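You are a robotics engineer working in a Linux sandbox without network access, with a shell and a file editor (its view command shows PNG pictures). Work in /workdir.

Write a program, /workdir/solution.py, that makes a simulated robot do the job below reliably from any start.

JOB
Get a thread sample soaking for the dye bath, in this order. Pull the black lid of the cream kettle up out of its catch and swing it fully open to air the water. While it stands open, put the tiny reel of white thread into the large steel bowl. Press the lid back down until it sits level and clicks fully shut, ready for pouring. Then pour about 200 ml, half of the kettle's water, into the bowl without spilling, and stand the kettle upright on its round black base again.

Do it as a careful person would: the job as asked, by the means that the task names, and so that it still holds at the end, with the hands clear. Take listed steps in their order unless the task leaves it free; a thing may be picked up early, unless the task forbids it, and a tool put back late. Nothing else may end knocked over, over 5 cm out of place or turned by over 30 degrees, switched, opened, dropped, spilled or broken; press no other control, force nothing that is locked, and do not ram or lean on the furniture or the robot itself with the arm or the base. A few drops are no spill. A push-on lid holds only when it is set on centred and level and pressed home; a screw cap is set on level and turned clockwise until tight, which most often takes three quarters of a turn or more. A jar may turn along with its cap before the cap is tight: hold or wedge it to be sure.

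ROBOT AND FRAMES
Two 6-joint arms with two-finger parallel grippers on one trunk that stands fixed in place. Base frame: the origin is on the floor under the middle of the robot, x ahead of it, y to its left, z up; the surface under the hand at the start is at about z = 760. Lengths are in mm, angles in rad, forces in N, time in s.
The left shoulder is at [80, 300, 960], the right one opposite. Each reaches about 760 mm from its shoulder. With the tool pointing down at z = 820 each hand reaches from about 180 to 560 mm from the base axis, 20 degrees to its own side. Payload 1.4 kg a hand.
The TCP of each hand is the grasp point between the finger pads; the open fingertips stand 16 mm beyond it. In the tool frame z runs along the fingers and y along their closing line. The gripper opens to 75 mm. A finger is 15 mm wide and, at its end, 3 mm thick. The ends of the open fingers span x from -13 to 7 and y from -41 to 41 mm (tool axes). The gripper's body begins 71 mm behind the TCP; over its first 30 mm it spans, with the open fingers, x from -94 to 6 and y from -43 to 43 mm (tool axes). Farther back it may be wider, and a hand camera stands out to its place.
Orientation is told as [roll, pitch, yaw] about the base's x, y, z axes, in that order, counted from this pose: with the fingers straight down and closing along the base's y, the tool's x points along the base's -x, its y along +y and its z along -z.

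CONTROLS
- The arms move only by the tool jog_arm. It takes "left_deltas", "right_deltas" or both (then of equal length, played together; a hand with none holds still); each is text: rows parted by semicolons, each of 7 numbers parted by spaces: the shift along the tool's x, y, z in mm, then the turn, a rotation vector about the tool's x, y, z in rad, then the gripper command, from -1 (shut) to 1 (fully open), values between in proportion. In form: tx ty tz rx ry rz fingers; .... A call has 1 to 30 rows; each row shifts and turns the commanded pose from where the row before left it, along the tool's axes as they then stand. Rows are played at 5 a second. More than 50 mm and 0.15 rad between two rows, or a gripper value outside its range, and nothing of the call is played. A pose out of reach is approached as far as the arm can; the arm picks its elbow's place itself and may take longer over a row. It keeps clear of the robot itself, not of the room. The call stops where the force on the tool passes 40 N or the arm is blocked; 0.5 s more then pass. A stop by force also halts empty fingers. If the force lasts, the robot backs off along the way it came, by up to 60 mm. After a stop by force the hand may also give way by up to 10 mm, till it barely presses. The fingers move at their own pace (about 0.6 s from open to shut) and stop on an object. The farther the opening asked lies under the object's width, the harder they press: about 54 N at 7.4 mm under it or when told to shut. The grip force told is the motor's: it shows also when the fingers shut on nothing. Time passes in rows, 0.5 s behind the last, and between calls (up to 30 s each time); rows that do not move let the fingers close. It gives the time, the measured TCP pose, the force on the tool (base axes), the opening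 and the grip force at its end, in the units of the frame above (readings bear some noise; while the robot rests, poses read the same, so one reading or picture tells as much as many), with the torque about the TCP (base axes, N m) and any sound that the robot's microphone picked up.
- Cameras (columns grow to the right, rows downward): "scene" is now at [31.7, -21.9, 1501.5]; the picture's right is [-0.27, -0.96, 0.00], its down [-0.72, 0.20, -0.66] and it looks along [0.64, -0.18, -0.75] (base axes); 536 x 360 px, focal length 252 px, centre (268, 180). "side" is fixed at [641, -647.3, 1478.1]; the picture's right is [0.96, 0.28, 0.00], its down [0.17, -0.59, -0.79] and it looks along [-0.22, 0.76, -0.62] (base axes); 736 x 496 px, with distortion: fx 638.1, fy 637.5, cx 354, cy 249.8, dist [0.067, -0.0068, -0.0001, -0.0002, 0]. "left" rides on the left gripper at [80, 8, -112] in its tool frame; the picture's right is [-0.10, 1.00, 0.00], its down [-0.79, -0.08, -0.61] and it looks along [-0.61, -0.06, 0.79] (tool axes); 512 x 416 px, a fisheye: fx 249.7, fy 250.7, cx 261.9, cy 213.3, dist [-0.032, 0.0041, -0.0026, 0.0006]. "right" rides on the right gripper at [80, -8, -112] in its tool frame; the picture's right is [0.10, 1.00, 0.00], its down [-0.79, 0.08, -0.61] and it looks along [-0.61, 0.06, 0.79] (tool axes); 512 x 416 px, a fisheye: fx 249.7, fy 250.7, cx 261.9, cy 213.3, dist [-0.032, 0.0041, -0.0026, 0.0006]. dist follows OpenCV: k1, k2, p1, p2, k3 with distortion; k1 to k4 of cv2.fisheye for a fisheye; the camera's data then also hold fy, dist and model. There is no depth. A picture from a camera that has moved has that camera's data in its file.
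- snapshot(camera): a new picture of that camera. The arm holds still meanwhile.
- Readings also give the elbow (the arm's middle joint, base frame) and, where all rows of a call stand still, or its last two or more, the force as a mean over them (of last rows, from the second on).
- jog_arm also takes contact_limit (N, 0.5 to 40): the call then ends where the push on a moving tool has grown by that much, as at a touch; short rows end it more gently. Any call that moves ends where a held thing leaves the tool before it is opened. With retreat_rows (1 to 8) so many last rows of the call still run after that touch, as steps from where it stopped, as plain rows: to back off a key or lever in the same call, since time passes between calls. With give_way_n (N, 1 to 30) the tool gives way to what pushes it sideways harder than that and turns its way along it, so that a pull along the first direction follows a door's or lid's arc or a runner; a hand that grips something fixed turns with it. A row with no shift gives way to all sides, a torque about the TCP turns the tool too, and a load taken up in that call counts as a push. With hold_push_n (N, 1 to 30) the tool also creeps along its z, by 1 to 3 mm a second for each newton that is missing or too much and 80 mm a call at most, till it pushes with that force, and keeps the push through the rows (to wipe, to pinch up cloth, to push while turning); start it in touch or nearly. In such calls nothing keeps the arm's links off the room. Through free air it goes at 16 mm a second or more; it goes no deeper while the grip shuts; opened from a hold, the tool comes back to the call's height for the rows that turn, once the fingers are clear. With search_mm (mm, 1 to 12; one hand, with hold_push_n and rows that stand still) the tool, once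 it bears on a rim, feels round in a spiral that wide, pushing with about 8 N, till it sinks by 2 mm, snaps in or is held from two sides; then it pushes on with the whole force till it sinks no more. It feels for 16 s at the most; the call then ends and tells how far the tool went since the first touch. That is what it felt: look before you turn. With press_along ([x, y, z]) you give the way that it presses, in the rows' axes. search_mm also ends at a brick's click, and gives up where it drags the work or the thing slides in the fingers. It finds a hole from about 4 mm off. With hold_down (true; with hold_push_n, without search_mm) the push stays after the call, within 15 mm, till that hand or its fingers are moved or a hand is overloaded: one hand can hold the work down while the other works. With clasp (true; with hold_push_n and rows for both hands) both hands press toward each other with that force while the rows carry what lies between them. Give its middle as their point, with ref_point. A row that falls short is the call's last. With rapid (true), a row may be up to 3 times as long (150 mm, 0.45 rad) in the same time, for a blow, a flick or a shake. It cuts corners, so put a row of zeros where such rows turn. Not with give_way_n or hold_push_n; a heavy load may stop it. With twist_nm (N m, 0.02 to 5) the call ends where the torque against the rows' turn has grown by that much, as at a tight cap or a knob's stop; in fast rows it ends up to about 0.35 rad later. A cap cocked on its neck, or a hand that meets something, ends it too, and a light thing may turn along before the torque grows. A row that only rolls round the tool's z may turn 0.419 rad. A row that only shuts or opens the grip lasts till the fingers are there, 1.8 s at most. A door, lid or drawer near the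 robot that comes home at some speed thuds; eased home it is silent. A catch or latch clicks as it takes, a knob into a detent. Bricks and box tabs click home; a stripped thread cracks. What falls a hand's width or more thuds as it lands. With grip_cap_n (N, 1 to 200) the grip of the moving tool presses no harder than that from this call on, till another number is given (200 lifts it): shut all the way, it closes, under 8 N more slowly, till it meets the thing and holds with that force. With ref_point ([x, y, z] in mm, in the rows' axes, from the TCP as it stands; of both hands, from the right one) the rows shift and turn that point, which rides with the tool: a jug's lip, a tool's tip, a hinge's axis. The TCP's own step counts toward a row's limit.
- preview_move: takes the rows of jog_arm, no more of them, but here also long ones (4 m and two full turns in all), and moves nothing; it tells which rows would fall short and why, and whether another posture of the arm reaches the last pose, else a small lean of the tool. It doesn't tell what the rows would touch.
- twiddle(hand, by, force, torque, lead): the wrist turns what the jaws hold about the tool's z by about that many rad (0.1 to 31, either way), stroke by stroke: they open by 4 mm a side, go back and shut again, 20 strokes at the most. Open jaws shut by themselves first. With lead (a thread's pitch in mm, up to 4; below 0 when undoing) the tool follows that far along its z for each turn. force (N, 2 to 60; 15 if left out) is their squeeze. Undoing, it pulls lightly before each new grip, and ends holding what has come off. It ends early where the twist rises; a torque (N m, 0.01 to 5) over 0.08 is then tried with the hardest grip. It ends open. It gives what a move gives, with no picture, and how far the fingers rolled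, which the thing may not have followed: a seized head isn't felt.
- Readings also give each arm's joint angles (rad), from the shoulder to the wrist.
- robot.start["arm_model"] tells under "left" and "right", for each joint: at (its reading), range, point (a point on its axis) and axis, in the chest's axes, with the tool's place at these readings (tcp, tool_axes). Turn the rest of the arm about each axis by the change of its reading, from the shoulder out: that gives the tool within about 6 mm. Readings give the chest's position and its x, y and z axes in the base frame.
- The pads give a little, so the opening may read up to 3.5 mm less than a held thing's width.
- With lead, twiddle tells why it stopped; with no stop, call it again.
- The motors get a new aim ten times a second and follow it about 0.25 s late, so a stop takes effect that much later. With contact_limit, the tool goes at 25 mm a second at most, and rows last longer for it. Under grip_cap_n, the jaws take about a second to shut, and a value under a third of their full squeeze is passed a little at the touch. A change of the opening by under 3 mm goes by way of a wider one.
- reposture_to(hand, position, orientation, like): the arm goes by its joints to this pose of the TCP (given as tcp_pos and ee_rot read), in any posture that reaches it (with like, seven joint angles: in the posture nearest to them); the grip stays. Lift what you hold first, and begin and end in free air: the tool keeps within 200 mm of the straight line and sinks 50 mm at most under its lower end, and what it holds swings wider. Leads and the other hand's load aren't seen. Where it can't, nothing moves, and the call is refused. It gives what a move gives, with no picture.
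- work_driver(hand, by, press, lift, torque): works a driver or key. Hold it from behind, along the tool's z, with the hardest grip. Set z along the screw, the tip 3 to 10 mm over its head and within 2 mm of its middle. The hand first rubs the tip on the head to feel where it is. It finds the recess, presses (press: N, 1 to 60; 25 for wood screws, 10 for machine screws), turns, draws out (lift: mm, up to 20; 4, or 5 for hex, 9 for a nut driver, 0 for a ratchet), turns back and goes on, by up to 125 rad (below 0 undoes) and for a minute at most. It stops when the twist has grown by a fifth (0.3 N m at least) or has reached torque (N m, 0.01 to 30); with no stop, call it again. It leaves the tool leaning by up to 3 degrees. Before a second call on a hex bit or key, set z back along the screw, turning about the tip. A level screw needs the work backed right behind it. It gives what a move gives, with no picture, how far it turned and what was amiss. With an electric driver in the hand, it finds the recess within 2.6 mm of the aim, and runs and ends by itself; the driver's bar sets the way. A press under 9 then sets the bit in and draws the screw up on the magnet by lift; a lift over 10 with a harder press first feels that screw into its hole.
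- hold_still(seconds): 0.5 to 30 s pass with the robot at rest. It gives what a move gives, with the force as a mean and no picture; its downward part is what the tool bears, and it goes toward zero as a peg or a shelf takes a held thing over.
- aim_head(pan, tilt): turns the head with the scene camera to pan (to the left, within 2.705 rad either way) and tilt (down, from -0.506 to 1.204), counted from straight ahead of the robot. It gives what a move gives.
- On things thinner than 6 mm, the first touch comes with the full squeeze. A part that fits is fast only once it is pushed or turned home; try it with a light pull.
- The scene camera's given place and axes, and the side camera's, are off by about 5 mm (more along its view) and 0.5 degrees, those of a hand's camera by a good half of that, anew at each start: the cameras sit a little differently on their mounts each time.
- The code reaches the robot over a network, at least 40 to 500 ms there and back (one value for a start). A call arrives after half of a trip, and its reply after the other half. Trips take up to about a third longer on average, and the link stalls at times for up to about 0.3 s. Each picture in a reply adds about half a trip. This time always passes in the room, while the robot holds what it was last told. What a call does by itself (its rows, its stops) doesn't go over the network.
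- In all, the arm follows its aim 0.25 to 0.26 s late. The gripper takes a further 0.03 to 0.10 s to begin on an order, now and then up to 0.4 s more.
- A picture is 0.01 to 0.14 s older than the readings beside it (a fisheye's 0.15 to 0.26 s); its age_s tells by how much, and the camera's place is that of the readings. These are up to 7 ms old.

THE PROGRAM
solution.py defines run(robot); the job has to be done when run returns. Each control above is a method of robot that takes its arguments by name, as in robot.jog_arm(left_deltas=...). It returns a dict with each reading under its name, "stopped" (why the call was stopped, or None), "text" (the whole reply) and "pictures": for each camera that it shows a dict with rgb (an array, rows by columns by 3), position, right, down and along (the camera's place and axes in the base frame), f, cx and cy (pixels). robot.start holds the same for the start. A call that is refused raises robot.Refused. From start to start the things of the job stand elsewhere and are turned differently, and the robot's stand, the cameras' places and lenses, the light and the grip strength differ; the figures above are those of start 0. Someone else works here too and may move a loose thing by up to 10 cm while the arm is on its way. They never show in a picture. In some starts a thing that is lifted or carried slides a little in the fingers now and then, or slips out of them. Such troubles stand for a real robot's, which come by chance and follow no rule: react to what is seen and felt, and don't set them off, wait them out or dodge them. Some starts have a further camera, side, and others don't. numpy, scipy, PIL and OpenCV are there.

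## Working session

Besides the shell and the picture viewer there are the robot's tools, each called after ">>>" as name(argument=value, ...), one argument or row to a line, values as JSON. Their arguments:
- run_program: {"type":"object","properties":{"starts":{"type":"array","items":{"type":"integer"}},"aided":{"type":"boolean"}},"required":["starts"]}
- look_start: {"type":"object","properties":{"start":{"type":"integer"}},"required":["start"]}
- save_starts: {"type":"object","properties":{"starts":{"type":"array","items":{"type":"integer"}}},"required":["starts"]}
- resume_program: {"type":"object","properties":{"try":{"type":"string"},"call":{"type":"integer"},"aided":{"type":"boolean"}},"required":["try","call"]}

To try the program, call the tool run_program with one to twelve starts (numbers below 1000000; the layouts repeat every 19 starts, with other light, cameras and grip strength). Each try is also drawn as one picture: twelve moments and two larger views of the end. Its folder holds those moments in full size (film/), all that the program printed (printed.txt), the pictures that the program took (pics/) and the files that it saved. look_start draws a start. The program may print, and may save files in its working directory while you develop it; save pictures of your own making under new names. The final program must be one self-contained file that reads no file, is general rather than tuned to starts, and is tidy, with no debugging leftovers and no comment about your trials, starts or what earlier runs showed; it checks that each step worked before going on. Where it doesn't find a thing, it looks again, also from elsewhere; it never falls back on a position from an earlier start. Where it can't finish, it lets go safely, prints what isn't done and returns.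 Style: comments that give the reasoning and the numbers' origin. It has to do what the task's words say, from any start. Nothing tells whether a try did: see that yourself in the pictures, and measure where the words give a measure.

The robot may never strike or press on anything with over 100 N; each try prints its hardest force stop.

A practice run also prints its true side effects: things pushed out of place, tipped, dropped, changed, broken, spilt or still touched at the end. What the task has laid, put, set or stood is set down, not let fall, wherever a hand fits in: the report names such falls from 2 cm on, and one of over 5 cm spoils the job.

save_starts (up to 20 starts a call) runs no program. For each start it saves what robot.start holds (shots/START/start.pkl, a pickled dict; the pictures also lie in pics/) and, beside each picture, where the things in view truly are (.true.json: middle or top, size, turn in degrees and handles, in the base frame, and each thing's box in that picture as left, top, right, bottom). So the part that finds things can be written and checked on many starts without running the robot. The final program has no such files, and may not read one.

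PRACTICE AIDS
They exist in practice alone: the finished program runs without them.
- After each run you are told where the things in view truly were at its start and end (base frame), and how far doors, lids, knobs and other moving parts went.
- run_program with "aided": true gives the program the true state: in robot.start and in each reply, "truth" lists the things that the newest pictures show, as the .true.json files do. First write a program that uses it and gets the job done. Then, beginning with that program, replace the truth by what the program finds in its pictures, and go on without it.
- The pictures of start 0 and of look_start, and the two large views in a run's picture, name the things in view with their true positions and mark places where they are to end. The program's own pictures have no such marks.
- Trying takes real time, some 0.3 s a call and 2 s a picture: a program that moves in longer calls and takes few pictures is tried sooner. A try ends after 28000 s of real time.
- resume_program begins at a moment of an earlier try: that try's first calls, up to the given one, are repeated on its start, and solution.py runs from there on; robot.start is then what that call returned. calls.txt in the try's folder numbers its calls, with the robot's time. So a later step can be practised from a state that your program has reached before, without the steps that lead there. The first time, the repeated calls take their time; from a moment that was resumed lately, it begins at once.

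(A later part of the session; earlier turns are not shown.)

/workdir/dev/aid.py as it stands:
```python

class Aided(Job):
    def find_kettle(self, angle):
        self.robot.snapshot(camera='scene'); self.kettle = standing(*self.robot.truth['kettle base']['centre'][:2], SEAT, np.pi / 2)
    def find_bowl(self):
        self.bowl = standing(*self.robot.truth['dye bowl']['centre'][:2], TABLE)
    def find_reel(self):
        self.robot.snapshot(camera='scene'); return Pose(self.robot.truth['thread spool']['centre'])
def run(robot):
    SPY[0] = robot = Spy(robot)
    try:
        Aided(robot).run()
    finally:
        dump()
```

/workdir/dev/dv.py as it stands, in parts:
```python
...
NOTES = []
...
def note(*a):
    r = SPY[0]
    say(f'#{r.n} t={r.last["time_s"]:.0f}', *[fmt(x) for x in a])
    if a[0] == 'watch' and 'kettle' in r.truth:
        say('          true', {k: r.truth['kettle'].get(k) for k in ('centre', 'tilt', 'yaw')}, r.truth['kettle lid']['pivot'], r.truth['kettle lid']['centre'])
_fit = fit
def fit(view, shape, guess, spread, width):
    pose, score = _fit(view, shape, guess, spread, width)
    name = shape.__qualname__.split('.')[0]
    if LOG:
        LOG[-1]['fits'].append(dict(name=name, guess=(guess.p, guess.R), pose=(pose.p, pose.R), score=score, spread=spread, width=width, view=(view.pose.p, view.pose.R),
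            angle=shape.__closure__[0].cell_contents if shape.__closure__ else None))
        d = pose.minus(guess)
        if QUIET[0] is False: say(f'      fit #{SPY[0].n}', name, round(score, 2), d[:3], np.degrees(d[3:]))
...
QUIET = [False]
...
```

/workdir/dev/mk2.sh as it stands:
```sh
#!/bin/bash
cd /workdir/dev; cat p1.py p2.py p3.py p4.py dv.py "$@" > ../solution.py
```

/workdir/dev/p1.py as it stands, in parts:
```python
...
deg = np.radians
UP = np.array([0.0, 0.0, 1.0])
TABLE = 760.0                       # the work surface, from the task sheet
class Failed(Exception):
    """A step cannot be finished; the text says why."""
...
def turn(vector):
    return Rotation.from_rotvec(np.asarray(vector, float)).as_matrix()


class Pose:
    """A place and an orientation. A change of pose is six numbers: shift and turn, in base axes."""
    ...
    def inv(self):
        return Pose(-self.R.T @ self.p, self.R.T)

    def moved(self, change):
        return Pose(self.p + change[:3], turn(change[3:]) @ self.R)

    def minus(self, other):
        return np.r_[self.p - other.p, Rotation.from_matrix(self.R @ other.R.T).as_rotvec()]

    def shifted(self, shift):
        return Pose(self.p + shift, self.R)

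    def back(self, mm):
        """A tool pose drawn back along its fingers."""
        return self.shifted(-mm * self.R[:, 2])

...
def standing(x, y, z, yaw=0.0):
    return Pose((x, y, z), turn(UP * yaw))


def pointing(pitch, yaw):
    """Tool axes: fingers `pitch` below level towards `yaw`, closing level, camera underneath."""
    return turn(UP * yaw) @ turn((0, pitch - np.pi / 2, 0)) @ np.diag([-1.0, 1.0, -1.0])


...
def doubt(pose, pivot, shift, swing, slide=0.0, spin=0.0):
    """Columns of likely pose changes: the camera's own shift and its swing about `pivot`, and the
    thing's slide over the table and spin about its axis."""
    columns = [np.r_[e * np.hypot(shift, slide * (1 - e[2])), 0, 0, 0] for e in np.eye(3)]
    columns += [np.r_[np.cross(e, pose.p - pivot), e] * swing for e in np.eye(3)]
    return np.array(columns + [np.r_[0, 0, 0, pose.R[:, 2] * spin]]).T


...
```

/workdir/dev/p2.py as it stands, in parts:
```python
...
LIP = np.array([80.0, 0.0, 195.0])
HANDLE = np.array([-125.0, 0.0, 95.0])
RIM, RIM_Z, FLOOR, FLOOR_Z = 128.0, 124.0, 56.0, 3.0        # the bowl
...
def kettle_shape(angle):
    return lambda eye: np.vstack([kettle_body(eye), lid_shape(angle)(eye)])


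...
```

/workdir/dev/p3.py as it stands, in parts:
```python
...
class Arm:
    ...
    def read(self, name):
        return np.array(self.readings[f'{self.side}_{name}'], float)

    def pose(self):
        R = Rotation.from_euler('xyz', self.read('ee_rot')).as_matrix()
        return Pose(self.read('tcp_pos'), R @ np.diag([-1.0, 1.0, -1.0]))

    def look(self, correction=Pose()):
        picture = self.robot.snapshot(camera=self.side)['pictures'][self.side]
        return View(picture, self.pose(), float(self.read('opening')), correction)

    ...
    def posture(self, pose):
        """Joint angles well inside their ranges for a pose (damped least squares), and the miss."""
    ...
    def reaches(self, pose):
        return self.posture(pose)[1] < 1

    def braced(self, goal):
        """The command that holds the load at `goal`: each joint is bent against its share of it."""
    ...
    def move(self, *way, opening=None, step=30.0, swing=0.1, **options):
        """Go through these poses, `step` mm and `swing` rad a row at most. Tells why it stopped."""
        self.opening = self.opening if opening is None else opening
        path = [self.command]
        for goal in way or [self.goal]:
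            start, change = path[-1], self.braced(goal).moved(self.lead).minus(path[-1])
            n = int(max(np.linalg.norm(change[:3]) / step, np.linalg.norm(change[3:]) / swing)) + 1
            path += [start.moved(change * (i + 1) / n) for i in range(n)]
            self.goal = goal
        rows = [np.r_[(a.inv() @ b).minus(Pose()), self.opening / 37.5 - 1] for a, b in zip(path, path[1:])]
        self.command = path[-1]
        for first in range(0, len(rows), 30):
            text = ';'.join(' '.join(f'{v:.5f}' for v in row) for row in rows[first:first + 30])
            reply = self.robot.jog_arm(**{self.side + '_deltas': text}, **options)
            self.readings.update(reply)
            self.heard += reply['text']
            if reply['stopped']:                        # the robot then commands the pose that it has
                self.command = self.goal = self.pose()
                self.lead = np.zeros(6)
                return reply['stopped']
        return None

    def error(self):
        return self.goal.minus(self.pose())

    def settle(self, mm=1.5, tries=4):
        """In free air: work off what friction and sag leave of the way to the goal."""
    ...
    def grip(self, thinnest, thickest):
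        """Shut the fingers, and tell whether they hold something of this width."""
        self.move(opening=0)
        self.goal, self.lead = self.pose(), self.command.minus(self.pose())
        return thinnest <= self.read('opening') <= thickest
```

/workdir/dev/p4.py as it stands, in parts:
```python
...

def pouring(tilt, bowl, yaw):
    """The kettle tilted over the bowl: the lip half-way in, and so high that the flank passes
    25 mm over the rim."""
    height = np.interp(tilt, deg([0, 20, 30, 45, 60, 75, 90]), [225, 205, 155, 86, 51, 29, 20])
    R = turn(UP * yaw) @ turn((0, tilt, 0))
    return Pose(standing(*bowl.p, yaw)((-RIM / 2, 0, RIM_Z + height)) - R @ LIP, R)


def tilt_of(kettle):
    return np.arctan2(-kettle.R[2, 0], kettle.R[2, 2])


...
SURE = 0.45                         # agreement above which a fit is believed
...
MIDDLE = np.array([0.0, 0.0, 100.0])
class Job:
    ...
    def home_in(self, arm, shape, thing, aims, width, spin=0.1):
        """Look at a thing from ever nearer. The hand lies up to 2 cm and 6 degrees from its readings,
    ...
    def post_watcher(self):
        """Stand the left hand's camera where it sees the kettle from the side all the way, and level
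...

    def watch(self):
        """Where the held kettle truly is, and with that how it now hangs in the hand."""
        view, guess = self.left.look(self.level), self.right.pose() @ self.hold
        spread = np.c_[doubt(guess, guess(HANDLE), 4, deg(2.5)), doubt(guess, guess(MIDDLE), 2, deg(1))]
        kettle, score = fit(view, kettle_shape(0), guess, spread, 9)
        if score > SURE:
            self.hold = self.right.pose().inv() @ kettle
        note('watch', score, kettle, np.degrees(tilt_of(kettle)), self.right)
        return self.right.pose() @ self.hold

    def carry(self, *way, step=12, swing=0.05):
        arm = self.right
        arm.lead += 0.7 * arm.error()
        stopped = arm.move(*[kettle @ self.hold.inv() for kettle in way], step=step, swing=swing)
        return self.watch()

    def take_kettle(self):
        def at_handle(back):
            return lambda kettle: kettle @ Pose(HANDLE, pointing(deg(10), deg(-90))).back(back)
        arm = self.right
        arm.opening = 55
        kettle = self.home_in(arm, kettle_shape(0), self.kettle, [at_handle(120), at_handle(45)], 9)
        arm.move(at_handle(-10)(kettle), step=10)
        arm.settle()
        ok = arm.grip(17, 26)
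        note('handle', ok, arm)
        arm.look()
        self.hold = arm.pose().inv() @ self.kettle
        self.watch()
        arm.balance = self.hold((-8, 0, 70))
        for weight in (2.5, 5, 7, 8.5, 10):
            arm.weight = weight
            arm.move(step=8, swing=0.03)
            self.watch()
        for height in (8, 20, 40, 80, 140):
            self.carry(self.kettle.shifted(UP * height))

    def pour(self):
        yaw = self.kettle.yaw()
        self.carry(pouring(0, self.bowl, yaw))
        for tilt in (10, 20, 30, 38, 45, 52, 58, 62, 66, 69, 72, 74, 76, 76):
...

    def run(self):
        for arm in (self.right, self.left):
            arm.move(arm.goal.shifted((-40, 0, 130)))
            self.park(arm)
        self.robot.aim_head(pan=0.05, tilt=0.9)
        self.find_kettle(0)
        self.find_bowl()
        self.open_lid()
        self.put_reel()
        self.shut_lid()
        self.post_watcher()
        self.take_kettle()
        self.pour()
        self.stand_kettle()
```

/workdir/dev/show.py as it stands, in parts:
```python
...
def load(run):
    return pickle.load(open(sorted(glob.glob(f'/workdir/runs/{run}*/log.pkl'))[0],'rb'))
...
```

View /tmp/a.png

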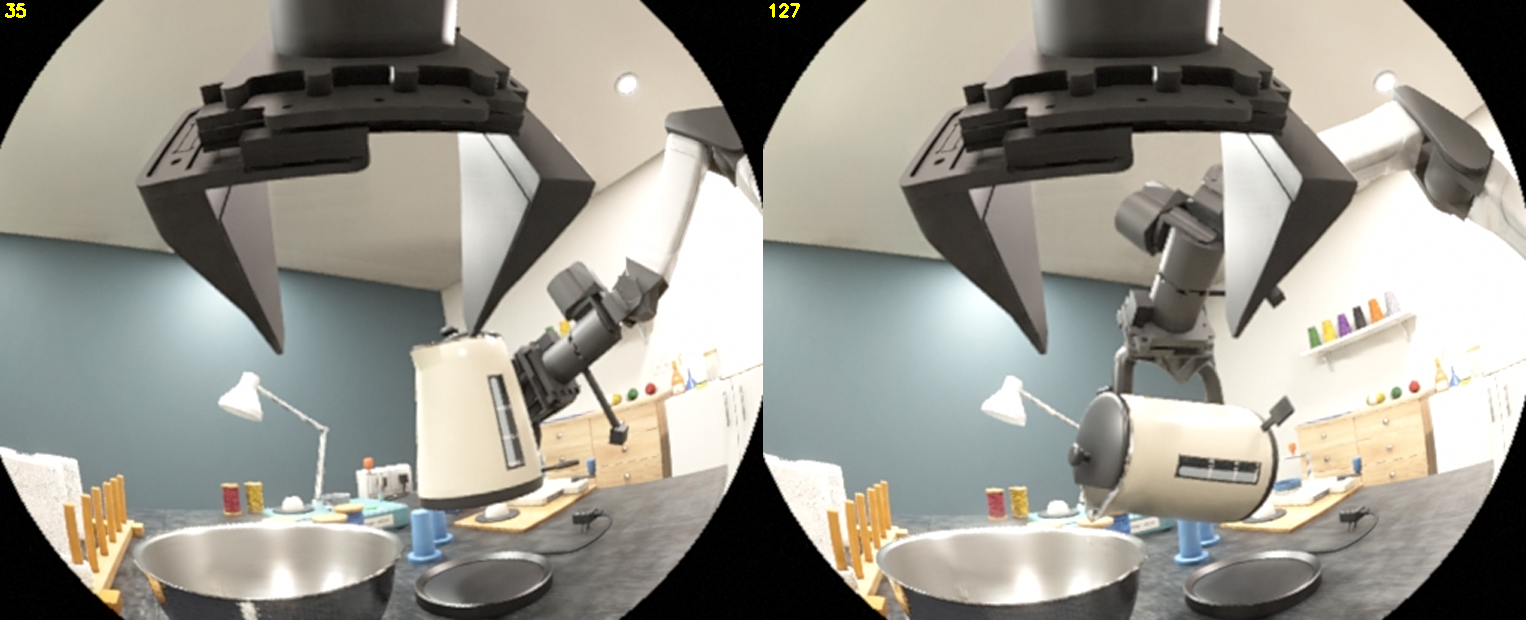

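```bash
cd /workdir/dev; python3 - <<'EOF'
s=open('p3.py').read()
s=s.replace("self.braced(goal).moved(self.lead).minus(path[-1])","goal.moved(self.lead).minus(path[-1])")
s=s.replace('''    def error(self):''','''    def bear(self, goal):
        """Move with a heavy load. The hand then hangs 10 cm and more under its command, which jog_arm
        takes for a blocked arm, so this goes by the joints, in the posture that the arm has."""
        command = self.braced(goal).moved(self.lead)
        angles, miss = self.posture(command)
        if miss > 15:
            raise Failed('the load cannot be carried that far')
        euler = Rotation.from_matrix(command.R @ np.diag([-1.0, 1.0, -1.0])).as_euler('xyz')
        reply = self.robot.reposture_to(hand=self.side, position=command.p.tolist(),
                                        orientation=euler.tolist(), like=angles.tolist())
        self.readings.update(reply)
        self.command, self.goal = command, goal
        return reply['stopped']

    def error(self):''')
open('p3.py','w').write(s)
s=open('p4.py').read()
a=s.index('def pouring('); b=s.index('def tilt_of')
s=s[:a]+'''def pouring(tilt, home, spot, yaw):
    """The kettle on its way from over `home` to where its lip is over `spot`. It is there at 50
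    degrees, well before water runs, and so high that its flank passes 25 mm over the bowl's rim."""
    part = min(tilt / deg(50), 1)
    height = np.interp(tilt, deg([0, 20, 30, 45, 60, 75, 90]), [146, 140, 128, 94, 60, 36, 25])
    lip = np.r_[(home(LIP) + part * (spot - home(LIP)))[:2], TABLE + RIM_Z + height]
    R = turn(UP * (home.yaw() + part * yaw)) @ turn((0, tilt, 0))
    return Pose(lip - R @ LIP, R)


'''+s[b:]
a=s.index('    def watch(self)'); b=s.index('    def run(self)')
s=s[:a]+'''    def watch(self):
        """Where the held kettle truly is, and with that how it now hangs in the hand."""
        view, guess = self.left.look(self.level), self.right.pose() @ self.hold
        for wide in (1, 4):
            spread = np.c_[doubt(guess, guess(HANDLE), 4, deg(2.5)), doubt(guess, guess(MIDDLE), 2, deg(1))]
            kettle, score = fit(view, kettle_shape(0), guess, spread * wide, 9)
            if score > SURE:
                self.hold = self.right.pose().inv() @ kettle
                break
        note('watch', score, kettle, np.degrees(tilt_of(kettle)), self.right)
        return self.right.pose() @ self.hold

    def carry(self, kettle):
        arm = self.right
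        arm.lead += 0.7 * arm.error()
        stopped = arm.bear(kettle @ self.hold.inv())
        return self.watch()

    def take_kettle(self):
        def at_handle(back):
            return lambda kettle: kettle @ Pose(HANDLE, pointing(deg(15), deg(-90))).back(back)
        arm = self.right
        arm.opening = 55
        kettle = self.home_in(arm, kettle_shape(0), self.kettle, [at_handle(120), at_handle(45)], 9)
        arm.move(at_handle(-10)(kettle), step=10)
        arm.settle()
        ok = arm.grip(17, 26)
        self.free_lead = arm.lead.copy()
        self.hold = arm.pose().inv() @ self.kettle
        self.watch()
        arm.balance, arm.weight = self.hold((-8, 0, 70)), 12.6
        arm.bear(arm.goal)
        self.watch()
        for height in (30, 60):
            self.carry(self.kettle.shifted(UP * height))

    def plan_pour(self):
        arm = self.right
        for around in (15, 35, 55):
            for yaw in (0, 10, -10, 20):
                spot = standing(*self.bowl.p, self.kettle.yaw() + deg(yaw - around))((-68, 0, 0))
                way = [pouring(deg(tilt), self.kettle, spot, deg(yaw)) @ self.hold.inv() for tilt in (50, 65, 79)]
                if all(arm.reaches(tool) and arm.reaches(arm.braced(tool)) for tool in way):
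                    note('plan', around, yaw)
                    return lambda tilt: pouring(tilt, self.kettle, spot, deg(yaw))
        raise Failed('the bowl is out of reach')

    def pour(self):
        arm, tilted = self.right, self.plan_pour()
        for tilt in (12, 25, 38, 50, 58, 64, 68):
            self.carry(tilted(deg(tilt)))
        aim = deg(68)
        for _ in range(16):
            arm.weight = 12.6 - 2 * np.clip((aim - deg(68)) / (self.target - deg(68)), 0, 1)
            aim = min(aim + deg(2), self.target)
            now = tilt_of(self.carry(tilted(aim)))
            if now > self.target - deg(0.3):
                break
        self.robot.hold_still(seconds=6)
        self.watch()
        arm.weight = 10.6
        for tilt in (66, 54, 40, 25, 12, 0):
            self.carry(tilted(deg(tilt)))

    def stand_kettle(self):
        arm = self.right
        for height in (35, 22, 14, 6, -2, -6):
            self.carry(self.kettle.shifted(UP * height))
        arm.weight, arm.lead = 0, self.free_lead
        arm.bear(arm.pose())
        self.watch()
        arm.move(opening=55)
        arm.move(arm.goal.back(120), step=15)
        self.left.look(self.level)

'''+s[b:]
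open('p4.py','w').write(s)
s=open('dv.py').read()
a=s.index("    if a[0] == 'watch'"); b=s.index('_fit = fit')
s=s[:a]+'''    if a[0] == 'watch' and 'kettle' in r.truth:
        k = true_kettle(r.truth); d = a[2].minus(k)
        NOTES[-1] = f'#{r.n} t={r.last["time_s"]:.0f} watch {a[1]:.2f} true {k.p} tilt {np.degrees(tilt_of(k)):.2f} lean {np.degrees(np.arcsin(k.R[2, 1])):.1f} | fit-true {d[:3]} {np.degrees(d[3:])} | err {a[4].error()[:3]} {np.degrees(a[4].error()[3:])} op {a[4].read("opening")}'
def kettle_points(T):
    return np.array([T['kettle']['handles'][0], T['kettle lid']['centre'], T['kettle lid']['handles'][0], T['kettle lid']['pivot'], T['kettle switch']['centre'], T['kettle switch']['handles'][0], T['kettle switch']['pivot']], float)
KP = standing(560, -140, 776, np.pi / 2).inv()(np.array([[560, -265, 889], [561, -143, 975], [560, -127, 998], [560, -202, 975], [463, -195, 798], [459, -198, 802], [497, -176, 798.]]))
def true_kettle(T):
    P = kettle_points(T); R = Rotation.align_vectors(P - P.mean(0), KP - KP.mean(0))[0].as_matrix()
    return Pose(P.mean(0) - R @ KP.mean(0), R)
'''+s[b:]
open('dv.py','w').write(s)
EOF
cat > e14x.py <<'EOF'
def _run(self):
    for arm in (self.right, self.left):
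        arm.move(arm.goal.shifted((-40, 0, 130)))
    self.find_kettle(0); self.find_bowl(); QUIET[0] = True
    key = tuple(self.bowl.p[:2].astype(int))
    self.target = deg({(571, 143): 72, (590, 125): 75, (571, 110): 78}.get(key, 76))
    self.post_watcher()
    if key in ((571, 143), (590, 125), (571, 110)): self.bowl = self.bowl.shifted((0, -135, 0))
    self.take_kettle(); self.pour(); self.stand_kettle(); self.robot.snapshot(camera='scene')
Aided.run = _run
EOF
./mk2.sh aid.py e14x.py
```

```text
(no output)
```

>>> run_program(
  starts=[13,12,10,1],
  aided=true,
)

```text
start 13: the program ran to its end; ended at 84 s after 71 calls; force stops 0; side effects: none; picture: runs/017_start13/film.png
truly, at the start (base frame, mm): kettle lid middle [561.0, -143.0, 975.0], turned to -0.0 degrees (shut 0.0, open 82.0); thread spool middle [390.0, 99.0, 781.0], turned 139.0 degrees; dye bowl middle [571.0, 143.0, 822.0], turned 178.0 degrees; kettle middle [560.0, -171.0, 874.0], turned -90.0 degrees; kettle switch middle [463.0, -195.0, 798.0], turned to 0.0 degrees (shut 0.0, open 14.0); kettle plug middle [540.0, -380.0, 781.0], turned -90.0 degrees; kettle base cord middle [569.0, -268.0, 769.0]; kettle base middle [560.0, -140.0, 771.0], turned -90.0 degrees; ball winder core middle [740.0, -180.0, 807.0], turned -90.0 degrees; ball winder core middle [800.0, -260.0, 807.0], turned -90.0 degrees; taut yarn hank middle [676.0, 600.0, 813.0], turned -90.0 degrees; ball winder crank middle [660.0, -620.0, 823.0], turned to 0.0 degrees (shut 0.0, open 360.0)
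truly, at the end (base frame, mm): kettle lid middle [564.0, -146.0, 975.0], turned to -0.0 degrees (shut 0.0, open 82.0); thread spool middle [390.0, 99.0, 781.0], turned 139.0 degrees; dye bowl middle [571.0, 143.0, 822.0], turned 178.0 degrees; kettle middle [563.0, -174.0, 874.0], turned -91.0 degrees; kettle switch middle [467.0, -197.0, 798.0], turned to 0.0 degrees (shut 0.0, open 14.0); kettle base cord middle [569.0, -268.0, 769.0]; kettle plug middle [540.0, -380.0, 781.0], turned -90.0 degrees; kettle base middle [560.0, -140.0, 771.0], turned -90.0 degrees; ball winder core middle [740.0, -180.0, 807.0], turned -90.0 degrees; ball winder core middle [800.0, -260.0, 807.0], turned -90.0 degrees; ball winder crank middle [660.0, -620.0, 823.0], turned to 0.0 degrees (shut 0.0, open 360.0); empty spool middle [800.0, -40.0, 811.0], turned -90.0 degrees; full spool middle [870.0, -110.0, 811.0], turned -90.0 degrees; ball winder chuck middle [810.0, -548.0, 811.0], turned to 0.0 degrees (shut 0.0, open 360.0)
truly, parts that move: kettle lid turns from 0 (shut) to 82 (open) degrees: -0 at the start, -0 to -0 on the way, -0 at the end; kettle switch turns from 0 (shut) to 14 (open) degrees: 0 at the start, 0 to 0 on the way, 0 at the end; ball winder crank turns from 0 (shut) to 360 (open) degrees: 0 at the start, 0 to 0 on the way, 0 at the end; ball winder chuck turns from 0 (shut) to 360 (open) degrees: 0 at the start, 0 to 0 on the way, 0 at the end; spool winder run key slides from 0 (shut) to 2 (open) mm: -0 at the start, -0 to -0 on the way, -0 at the end

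start 12: the program ran to its end; ended at 81 s after 74 calls; force stops 0; side effects: none; picture: runs/017_start12/film.png
truly, at the start (base frame, mm): kettle lid middle [561.0, -143.0, 975.0], turned to -0.0 degrees (shut 0.0, open 82.0); thread spool middle [412.0, 253.0, 781.0], turned 74.0 degrees; dye bowl middle [590.0, 125.0, 822.0], turned 174.0 degrees; kettle middle [560.0, -171.0, 874.0], turned -90.0 degrees; kettle switch middle [463.0, -195.0, 798.0], turned to 0.0 degrees (shut 0.0, open 14.0); kettle plug middle [540.0, -380.0, 781.0], turned -90.0 degrees; kettle base cord middle [569.0, -268.0, 769.0]; kettle base middle [560.0, -140.0, 771.0], turned -90.0 degrees; ball winder core middle [740.0, -180.0, 807.0], turned -90.0 degrees; ball winder core middle [800.0, -260.0, 807.0], turned -90.0 degrees; taut yarn hank middle [676.0, 600.0, 813.0], turned -90.0 degrees; ball winder crank middle [660.0, -620.0, 823.0], turned to 0.0 degrees (shut 0.0, open 360.0)
truly, at the end (base frame, mm): kettle lid middle [563.0, -143.0, 975.0], turned to -0.0 degrees (shut 0.0, open 82.0); thread spool middle [412.0, 253.0, 781.0], turned 74.0 degrees; dye bowl middle [590.0, 125.0, 822.0], turned 174.0 degrees; kettle middle [562.0, -171.0, 874.0], turned -90.0 degrees; kettle switch middle [466.0, -196.0, 798.0], turned to 0.0 degrees (shut 0.0, open 14.0); kettle base cord middle [569.0, -268.0, 769.0]; kettle plug middle [540.0, -380.0, 781.0], turned -90.0 degrees; kettle base middle [560.0, -140.0, 771.0], turned -90.0 degrees; ball winder core middle [740.0, -180.0, 807.0], turned -90.0 degrees; ball winder core middle [800.0, -260.0, 807.0], turned -90.0 degrees; ball winder crank middle [660.0, -620.0, 823.0], turned to 0.0 degrees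 (shut 0.0, open 360.0); empty spool middle [800.0, -40.0, 811.0], turned -90.0 degrees
truly, parts that move: kettle lid turns from 0 (shut) to 82 (open) degrees: -0 at the start, -0 to -0 on the way, -0 at the end; kettle switch turns from 0 (shut) to 14 (open) degrees: 0 at the start, 0 to 0 on the way, 0 at the end; ball winder crank turns from 0 (shut) to 360 (open) degrees: 0 at the start, 0 to 0 on the way, 0 at the end; ball winder chuck turns from 0 (shut) to 360 (open) degrees: 0 at the start, 0 to 0 on the way, 0 at the end

start 10: the program ran to its end; ended at 83 s after 76 calls; force stops 0; side effects: spilled 71 ml or g; something was spilt; picture: runs/017_start10/film.png
truly, at the start (base frame, mm): kettle lid middle [561.0, -143.0, 975.0], turned to -0.0 degrees (shut 0.0, open 82.0); thread spool middle [387.0, 154.0, 781.0], turned -9.0 degrees; dye bowl middle [571.0, 110.0, 822.0], turned -96.0 degrees; kettle middle [560.0, -171.0, 874.0], turned -90.0 degrees; kettle switch middle [463.0, -195.0, 798.0], turned to 0.0 degrees (shut 0.0, open 14.0); kettle plug middle [540.0, -380.0, 781.0], turned -90.0 degrees; kettle base cord middle [569.0, -268.0, 769.0]; kettle base middle [560.0, -140.0, 771.0], turned -90.0 degrees; ball winder core middle [740.0, -180.0, 807.0], turned -90.0 degrees; ball winder core middle [800.0, -260.0, 807.0], turned -90.0 degrees; ball winder crank middle [660.0, -620.0, 823.0], turned to 0.0 degrees (shut 0.0, open 360.0); taut yarn hank middle [676.0, 600.0, 813.0], turned -90.0 degrees
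truly, at the end (base frame, mm): kettle lid middle [563.0, -144.0, 975.0], turned to -0.0 degrees (shut 0.0, open 82.0); thread spool middle [387.0, 154.0, 781.0], turned -9.0 degrees; dye bowl middle [571.0, 110.0, 822.0], turned -96.0 degrees; kettle middle [562.0, -172.0, 874.0], turned -90.0 degrees; kettle switch middle [466.0, -196.0, 798.0], turned to 0.0 degrees (shut 0.0, open 14.0); kettle base cord middle [569.0, -268.0, 769.0]; kettle plug middle [540.0, -380.0, 781.0], turned -90.0 degrees; kettle base middle [560.0, -140.0, 771.0], turned -90.0 degrees; ball winder core middle [740.0, -180.0, 807.0], turned -90.0 degrees; ball winder core middle [800.0, -260.0, 807.0], turned -90.0 degrees; ball winder crank middle [660.0, -620.0, 823.0], turned to 0.0 degrees (shut 0.0, open 360.0); empty spool middle [800.0, -40.0, 811.0], turned -90.0 degrees
truly, parts that move: kettle lid turns from 0 (shut) to 82 (open) degrees: -0 at the start, -0 to -0 on the way, -0 at the end; kettle switch turns from 0 (shut) to 14 (open) degrees: 0 at the start, 0 to 0 on the way, 0 at the end; ball winder crank turns from 0 (shut) to 360 (open) degrees: 0 at the start, 0 to 0 on the way, 0 at the end; ball winder chuck turns from 0 (shut) to 360 (open) degrees: 0 at the start, 0 to 0 on the way, 0 at the end

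start 1: the program ran to its end; ended at 81 s after 75 calls; force stops 0; side effects: none; picture: runs/017_start1/film.png
truly, at the start (base frame, mm): kettle lid middle [611.0, -93.0, 975.0], turned to -0.0 degrees (shut 0.0, open 82.0); thread spool middle [449.0, 92.0, 781.0], turned 157.0 degrees; dye bowl middle [667.0, 194.0, 822.0], turned 6.0 degrees; kettle middle [610.0, -121.0, 874.0], turned -90.0 degrees; kettle switch middle [513.0, -145.0, 798.0], turned to 0.0 degrees (shut 0.0, open 14.0); kettle plug middle [590.0, -330.0, 781.0], turned -90.0 degrees; kettle base cord middle [619.0, -218.0, 769.0]; kettle base middle [610.0, -90.0, 771.0], turned -90.0 degrees; ball winder crank middle [710.0, -570.0, 823.0], turned to 0.0 degrees (shut 0.0, open 360.0); ball winder core middle [790.0, -130.0, 807.0], turned -90.0 degrees
truly, at the end (base frame, mm): kettle lid middle [615.0, -96.0, 975.0], turned to -0.0 degrees (shut 0.0, open 82.0); thread spool middle [449.0, 92.0, 781.0], turned 157.0 degrees; dye bowl middle [667.0, 194.0, 822.0], turned 6.0 degrees; kettle middle [614.0, -124.0, 874.0], turned -90.0 degrees; kettle switch middle [517.0, -147.0, 798.0], turned to 0.0 degrees (shut 0.0, open 14.0); kettle base cord middle [619.0, -218.0, 769.0]; kettle plug middle [590.0, -330.0, 781.0], turned -90.0 degrees; kettle base middle [610.0, -90.0, 771.0], turned -90.0 degrees; ball winder core middle [790.0, -130.0, 807.0], turned -90.0 degrees; ball winder core middle [850.0, -210.0, 807.0], turned -90.0 degrees; ball winder crank middle [710.0, -570.0, 823.0], turned to 0.0 degrees (shut 0.0, open 360.0); empty spool middle [850.0, 10.0, 811.0], turned -90.0 degrees
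truly, parts that move: kettle lid turns from 0 (shut) to 82 (open) degrees: -0 at the start, -0 to -0 on the way, -0 at the end; kettle switch turns from 0 (shut) to 14 (open) degrees: 0 at the start, 0 to 0 on the way, 0 at the end; ball winder crank turns from 0 (shut) to 360 (open) degrees: 0 at the start, 0 to 0 on the way, 0 at the end; ball winder chuck turns from 0 (shut) to 360 (open) degrees: 0 at the start, 0 to 0 on the way, 0 at the end
```

```bash
cd /workdir; cat runs/017_start12/notes.txt | grep -v 'fit #' | cut -c1-200; for s in 13 10 1; do grep -h 'watch' runs/017_start$s/notes.txt | sort -k10 -n -t' ' | awk '{for(i=1;i<=NF;i++) if($i=="tilt") print $(i+1), $0}' | sort -n | tail -1 | cut -c1-200; done
```

```text
#3 t=3 post [ 350.  135. 1025.] True
#5 t=6 levelled <[ 552.  -136.6  776. ] [ 0.2  0.7 88.5]> <[590.1 123.3 760. ] [-0.8 -0.1 -0.8]>
#14 t=20 watch 0.77 true [ 560.3 -140.8  776.4] tilt -0.24 lean -0.1 | fit-true [-8.6  4.6  0.1] [-0.2  0.3 -1.8] | err [0. 0. 0.] [0. 0. 0.] op 22.3
#16 t=22 watch 0.81 true [ 561.5 -135.8  780.2] tilt -2.82 lean 0.3 | fit-true [-7.2  5.1  2.6] [-0.4 -0.2 -1.8] | err [-1.8 -3.7 -4.9] [-3.1  1.   0.6] op 22.3
#18 t=24 watch 0.77 true [ 551.  -138.   788.5] tilt -1.56 lean 2.6 | fit-true [-7.9  4.6  0.8] [-0.5  0.  -1.9] | err [ 6.1  1.6 18.4] [-1.1 -2.5  0.8] op 22.3
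#20 t=26 watch 0.82 true [ 564.5 -139.6  833.6] tilt -1.15 lean 0.2 | fit-true [-9.2  5.5  0.7] [-1.4 -0.6 -1.9] | err [-3.1  0.7  3.9] [-0.6 -0.3  0.1] op 22.3
#20 t=26 plan 15 0
#22 t=28 watch 0.82 true [ 562.1 -185.3  844.7] tilt 10.27 lean 2.0 | fit-true [-10.6   5.6   0.7] [-0.7 -0.  -2.1] | err [-0.3  1.3  8.3] [-0.2 -1.  -0.4] op 22.3
#24 t=30 watch 0.83 true [ 572.3 -228.8  874.1] tilt 24.72 lean 0.6 | fit-true [-12.5   6.4   1.8] [-1.1 -0.7 -2.5] | err [-3.5  2.8  0.2] [ 0.5  0.1 -0.1] op 22.3
#26 t=32 watch 0.78 true [ 576.3 -259.6  885.8] tilt 37.76 lean 1.1 | fit-true [-13.8   5.9   1.2] [-0.6  0.  -2.5] | err [-1.5 -0.6  3. ] [ 0.8 -0.3 -0.2] op 22.3
#28 t=34 watch 0.73 true [ 577.3 -281.3  901.8] tilt 49.92 lean 1.3 | fit-true [-13.2   4.2   1.9] [-0.6 -0.1 -2.3] | err [ 0.3 -0.3  0.9] [ 0.5 -0.8 -0.1] op 22.3
#30 t=36 watch 0.75 true [ 579.3 -285.2  920.4] tilt 57.45 lean -0.3 | fit-true [-12.2   1.3   2. ] [-0.9 -0.3 -2.5] | err [ 1.2  0.  -7.3] [ 0.   0.5 -0.3] op 22.3
#32 t=38 watch 0.78 true [ 575.7 -287.9  925.7] tilt 63.30 lean 0.4 | fit-true [-11.1   1.1   3.3] [-1.1 -0.3 -2.4] | err [ 1.8  0.4 -3.3] [ 0.4 -0.1  0. ] op 22.3
#34 t=40 watch 0.75 true [ 576.8 -286.9  930.6] tilt 67.05 lean 0.2 | fit-true [-12.    1.9   3. ] [-0.9 -0.1 -2.4] | err [ 0.6 -0.5 -1.5] [ 0.1  0.  -0.2] op 22.3
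#36 t=42 watch 0.75 true [ 577.8 -288.4  936.3] tilt 69.26 lean 0.2 | fit-true [-12.1   2.7   3. ] [-1.  -0.2 -2.2] | err [-0.5  0.1 -2.2] [ 0.1  0.2 -0. ] op 22.2
#38 t=45 watch 0.75 true [ 576.4 -288.6  935.6] tilt 71.49 lean 0.5 | fit-true [-12.1   3.1   3.3] [-0.9 -0.1 -1.9] | err [ 0.4 -0.2  2.6] [ 0.4 -0.4 -0. ] op 22.2
#40 t=47 watch 0.74 true [ 576.6 -288.3  938. ] tilt 73.39 lean 0.3 | fit-true [-13.1   3.2   1.6] [-0.9  0.3 -2. ] | err [-0.1 -0.1  5.1] [ 0.3 -0.6  0.2] op 22.2
#42 t=48 watch 0.74 true [ 576.4 -287.   937.8] tilt 73.92 lean 0.6 | fit-true [-12.2   3.3   3.2] [-0.9  0.1 -2.1] | err [-0.9  0.1  6.2] [-0.1 -0.7 -0.2] op 22.2
#44 t=56 watch 0.76 true [ 577.7 -286.1  939.9] tilt 73.95 lean 0.4 | fit-true [-12.7   3.    2.4] [-0.8  0.2 -2.2] | err [-0.9  0.1  6.2] [-0.1 -0.7 -0.2] op 22.2
#46 t=58 watch 0.73 true [ 579.4 -283.8  912.3] tilt 65.39 lean 1.2 | fit-true [-10.2   3.2   4.7] [-0.7 -0.7 -2.3] | err [-7.  -4.9  9. ] [ 0.3 -0.8  0.3] op 22.2
#48 t=59 watch 0.75 true [ 578.  -283.9  903.9] tilt 53.10 lean 0.0 | fit-true [-11.6   4.5   3. ] [-0.6 -0.3 -1.8] | err [-3.4  0.4 -2.1] [-0.2  0.4  0.5] op 22.2
#50 t=61 watch 0.78 true [ 570.2 -259.3  883.7] tilt 38.71 lean 0.6 | fit-true [-12.2   6.3   2.1] [-0.6 -0.2 -2. ] | err [ 1.6 -1.2  4. ] [-0.6 -0.6 -0.2] op 22.2
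#52 t=62 watch 0.83 true [ 561.8 -229.   868.2] tilt 24.45 lean 1.4 | fit-true [-11.9   7.6   2.2] [-1.2 -0.8 -2.2] | err [4.3 1.  2.8] [ 0.  -1.4 -0.3] op 22.3
#54 t=64 watch 0.84 true [ 564.7 -189.8  856.8] tilt 11.32 lean 0.0 | fit-true [-9.6  7.5  3.3] [-1.4 -0.9 -2.1] | err [ 3.   0.8 -9.5] [0.2 0.5 0.1] op 22.3
#56 t=66 watch 0.81 true [ 559.7 -149.1  827.3] tilt -1.00 lean 1.0 | fit-true [-8.8  5.   1.5] [-1.7 -0.7 -2.2] | err [3.9 3.7 2.5] [ 0.4 -0.6  0.5] op 22.3
#58 t=67 watch 0.79 true [ 564.  -144.6  810.7] tilt -1.38 lean 0.3 | fit-true [-7.8  4.4  1.4] [-1.2 -0.5 -2. ] | err [-1.3  3.  -2. ] [0.2 0.6 0.4] op 22.3
#60 t=69 watch 0.80 true [ 560.2 -138.9  798.2] tilt -1.47 lean 0.2 | fit-true [-7.5  4.2  0.7] [-0.9  0.  -2. ] | err [-0.1 -0.4 -1.3] [-0.2  0.3 -0.2] op 22.3
#62 t=70 watch 0.80 true [ 560.9 -139.2  793.4] tilt -1.22 lean -0.1 | fit-true [-7.7  4.9  0.2] [-0.5  0.2 -1.8] | err [-0.6 -0.4 -2.7] [-0.4  0.1  0.1] op 22.3
#64 t=72 watch 0.77 true [ 559.8 -139.6  781.6] tilt -0.68 lean -0.3 | fit-true [-8.7  5.6  0.5] [-0.1  0.4 -1.8] | err [ 0.7 -0.3  0.9] [-0.3  0.2 -0.1] op 22.3
#66 t=73 watch 0.79 true [ 560.4 -140.3  776.8] tilt -0.36 lean -0.6 | fit-true [-9.5  5.8  0.1] [ 0.   0.8 -1.6] | err [ 0.7  0.1 -2.5] [-0.2  0.2 -0.2] op 22.3
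#68 t=74 watch 0.80 true [ 565.2 -138.8  778.6] tilt -0.52 lean -1.9 | fit-true [-7.8  4.  -0.5] [-0.4  0.7 -1.4] | err [-2.2 -2.  -7.4] [-0.4  1.4 -0.1] op 22.3
#70 t=76 watch 0.80 true [ 562.  -140.   776.6] tilt -0.44 lean -0.2 | fit-true [-8.6  5.3 -0.1] [ 0.1  0.6 -1.8] | err [2.1 2.3 5.9] [ 0.7 -1.1  0.4] op 22.3
71.69 #39 t=48 watch 0.78 true [ 552.7 -269.2  934.3] tilt 71.69 lean 0.3 | fit-true [5.  1.7 2.7] [-0.8  0.2  0.4] | err [ 0.2 -1.   4.7] [ 0.6 -0.6  0.2] op 20.6
77.65 #44 t=50 watch 0.71 true [ 551.9 -300.9  949.1] tilt 77.65 lean 0.9 | fit-true [6.8 3.7 3.2] [-0.7  0.3  1.1] | err [-1.8 -0.9  3.4] [ 0.4 -1.2 -0.2] op 21.7
75.42 #43 t=50 watch 0.76 true [628.  -69.6 945.6] tilt 75.42 lean -0.0 | fit-true [-0.3  0.4  0.4] [-0.7  0.3 -0.8] | err [-1.2 -0.9  3.5] [ 0.2 -0.2 -0.1] op 22.7
```

```bash
cd /workdir/dev; grep watch ../runs/017_start10/notes.txt | cut -c1-80 | sed -n 11,20p; python3 - <<'EOF'
import pickle,cv2,numpy as np
L={e['n']:e for e in pickle.load(open('/workdir/runs/017_start10/log.pkl','rb'))}
ims=[]
for n in (36,38,40,42,44,46):
    if n in L:
        im=L[n]['cam']['rgb'][::-1,::-1,:3][270:416,200:400]; im=cv2.resize(np.ascontiguousarray(im),None,fx=2.7,fy=2.7,interpolation=cv2.INTER_CUBIC); cv2.putText(im,str(n),(4,16),0,.6,(255,255,0),2); ims.append(im)
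cv2.imwrite('/tmp/a.png',np.vstack([np.hstack(ims[:3]),np.hstack(ims[3:])])[:,:,::-1])
EOF
```

```text
#34 t=40 watch 0.76 true [ 550.  -301.3  931.5] tilt 67.48 lean -0.1 | fit-true 
#36 t=42 watch 0.75 true [ 552.  -303.3  933.2] tilt 69.22 lean -0.4 | fit-true 
#38 t=44 watch 0.77 true [ 551.7 -303.5  935.6] tilt 71.19 lean 0.3 | fit-true [
#40 t=46 watch 0.76 true [ 552.5 -302.   938. ] tilt 72.86 lean 0.5 | fit-true [
#42 t=48 watch 0.75 true [ 551.6 -303.2  939.7] tilt 75.48 lean 1.1 | fit-true [
#44 t=50 watch 0.71 true [ 551.9 -300.9  949.1] tilt 77.65 lean 0.9 | fit-true [
#46 t=57 watch 0.71 true [ 553.9 -299.8  951.3] tilt 77.39 lean 0.5 | fit-true [
#48 t=59 watch 0.74 true [ 559.1 -303.8  918. ] tilt 65.00 lean -0.1 | fit-true 
#50 t=60 watch 0.77 true [ 558.8 -300.8  906.9] tilt 52.41 lean -1.3 | fit-true 
#52 t=62 watch 0.75 true [ 554.1 -276.   886.6] tilt 38.97 lean -0.3 | fit-true 
```

View /tmp/a.png

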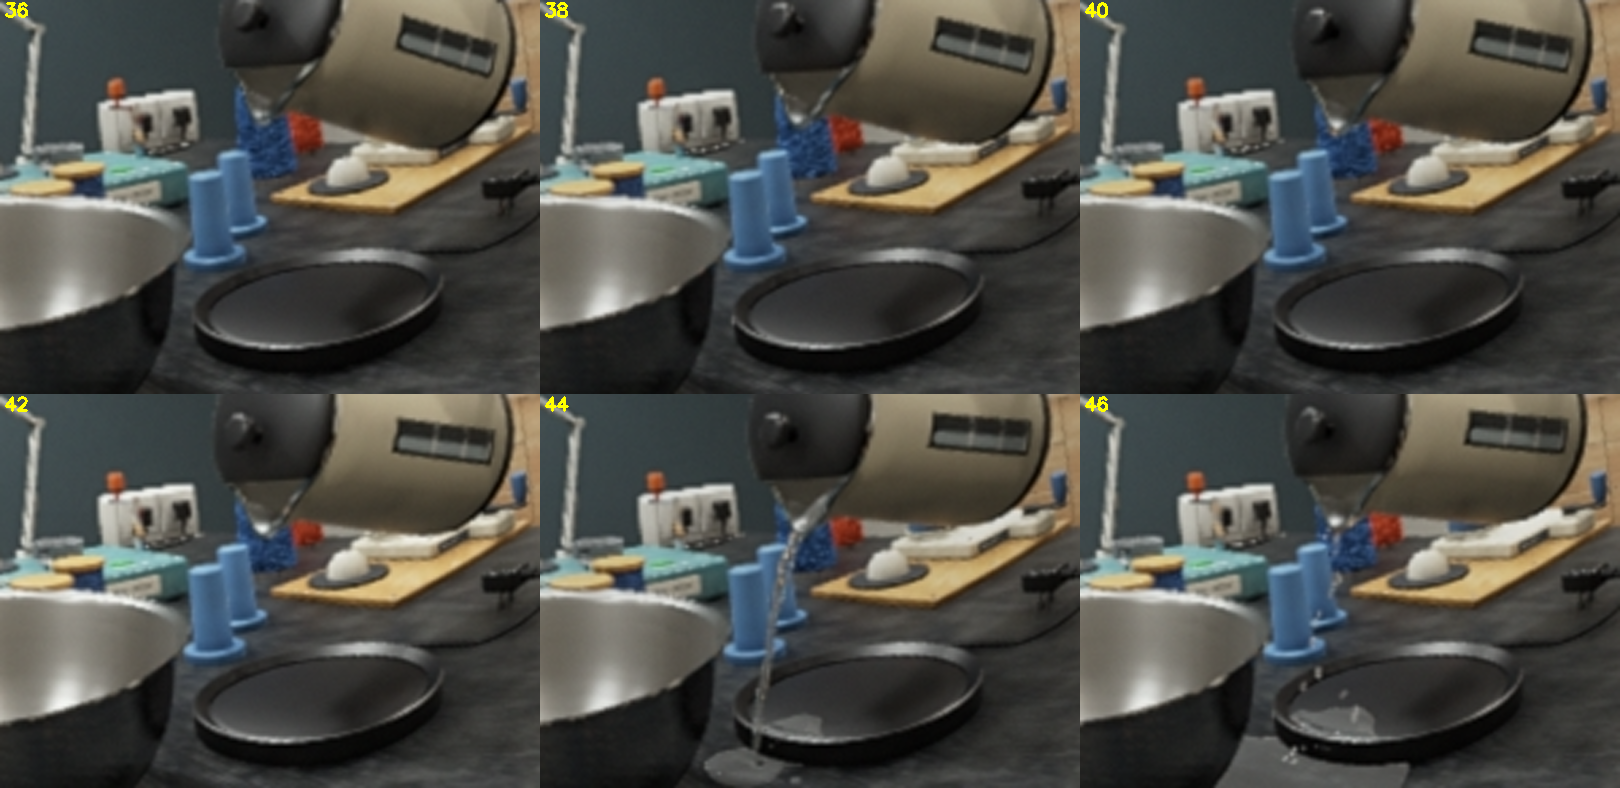

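```bash
cd /workdir/dev; python3 - <<'EOF'
s=open('p4.py').read()
s=s.replace("for tilt in (12, 25, 38, 50, 58, 64, 68):","for tilt in (12, 25, 38, 50, 60, 68, 73, 76):").replace("aim = deg(68)","aim = deg(76)").replace("(aim - deg(68)) / (self.target - deg(68))","(aim - deg(76)) / (self.target - deg(76))")
s=s.replace("aim = min(aim + deg(2), self.target)","aim = min(aim + deg(1.5), self.target)").replace("for tilt in (50, 65, 79)","for tilt in (50, 68, 84)").replace("for tilt in (66, 54, 40, 25, 12, 0)","for tilt in (76, 66, 54, 40, 25, 12, 0)").replace("hold_still(seconds=6)","hold_still(seconds=8)")
open('p4.py','w').write(s)
s=open('e14x.py').read()
s=s.replace("{(571, 143): 72, (590, 125): 75, (571, 110): 78}.get(key, 76)","{(571, 143): 81, (590, 125): 83, (571, 110): 85}.get(key, 83)")
open('e14x.py','w').write(s)
EOF
./mk2.sh aid.py e14x.py
cat > peak.sh <<'EOF'
#!/bin/bash
for d in /workdir/runs/$1*; do echo -n "$(basename $d) "; grep -h 'watch' $d/notes.txt | awk '{for(i=1;i<=NF;i++) if($i=="tilt") print $(i+1), $0}' | sort -n | tail -1 | cut -d' ' -f2- | cut -c1-125; done
EOF
chmod +x peak.sh
```

```text
(no output)
```

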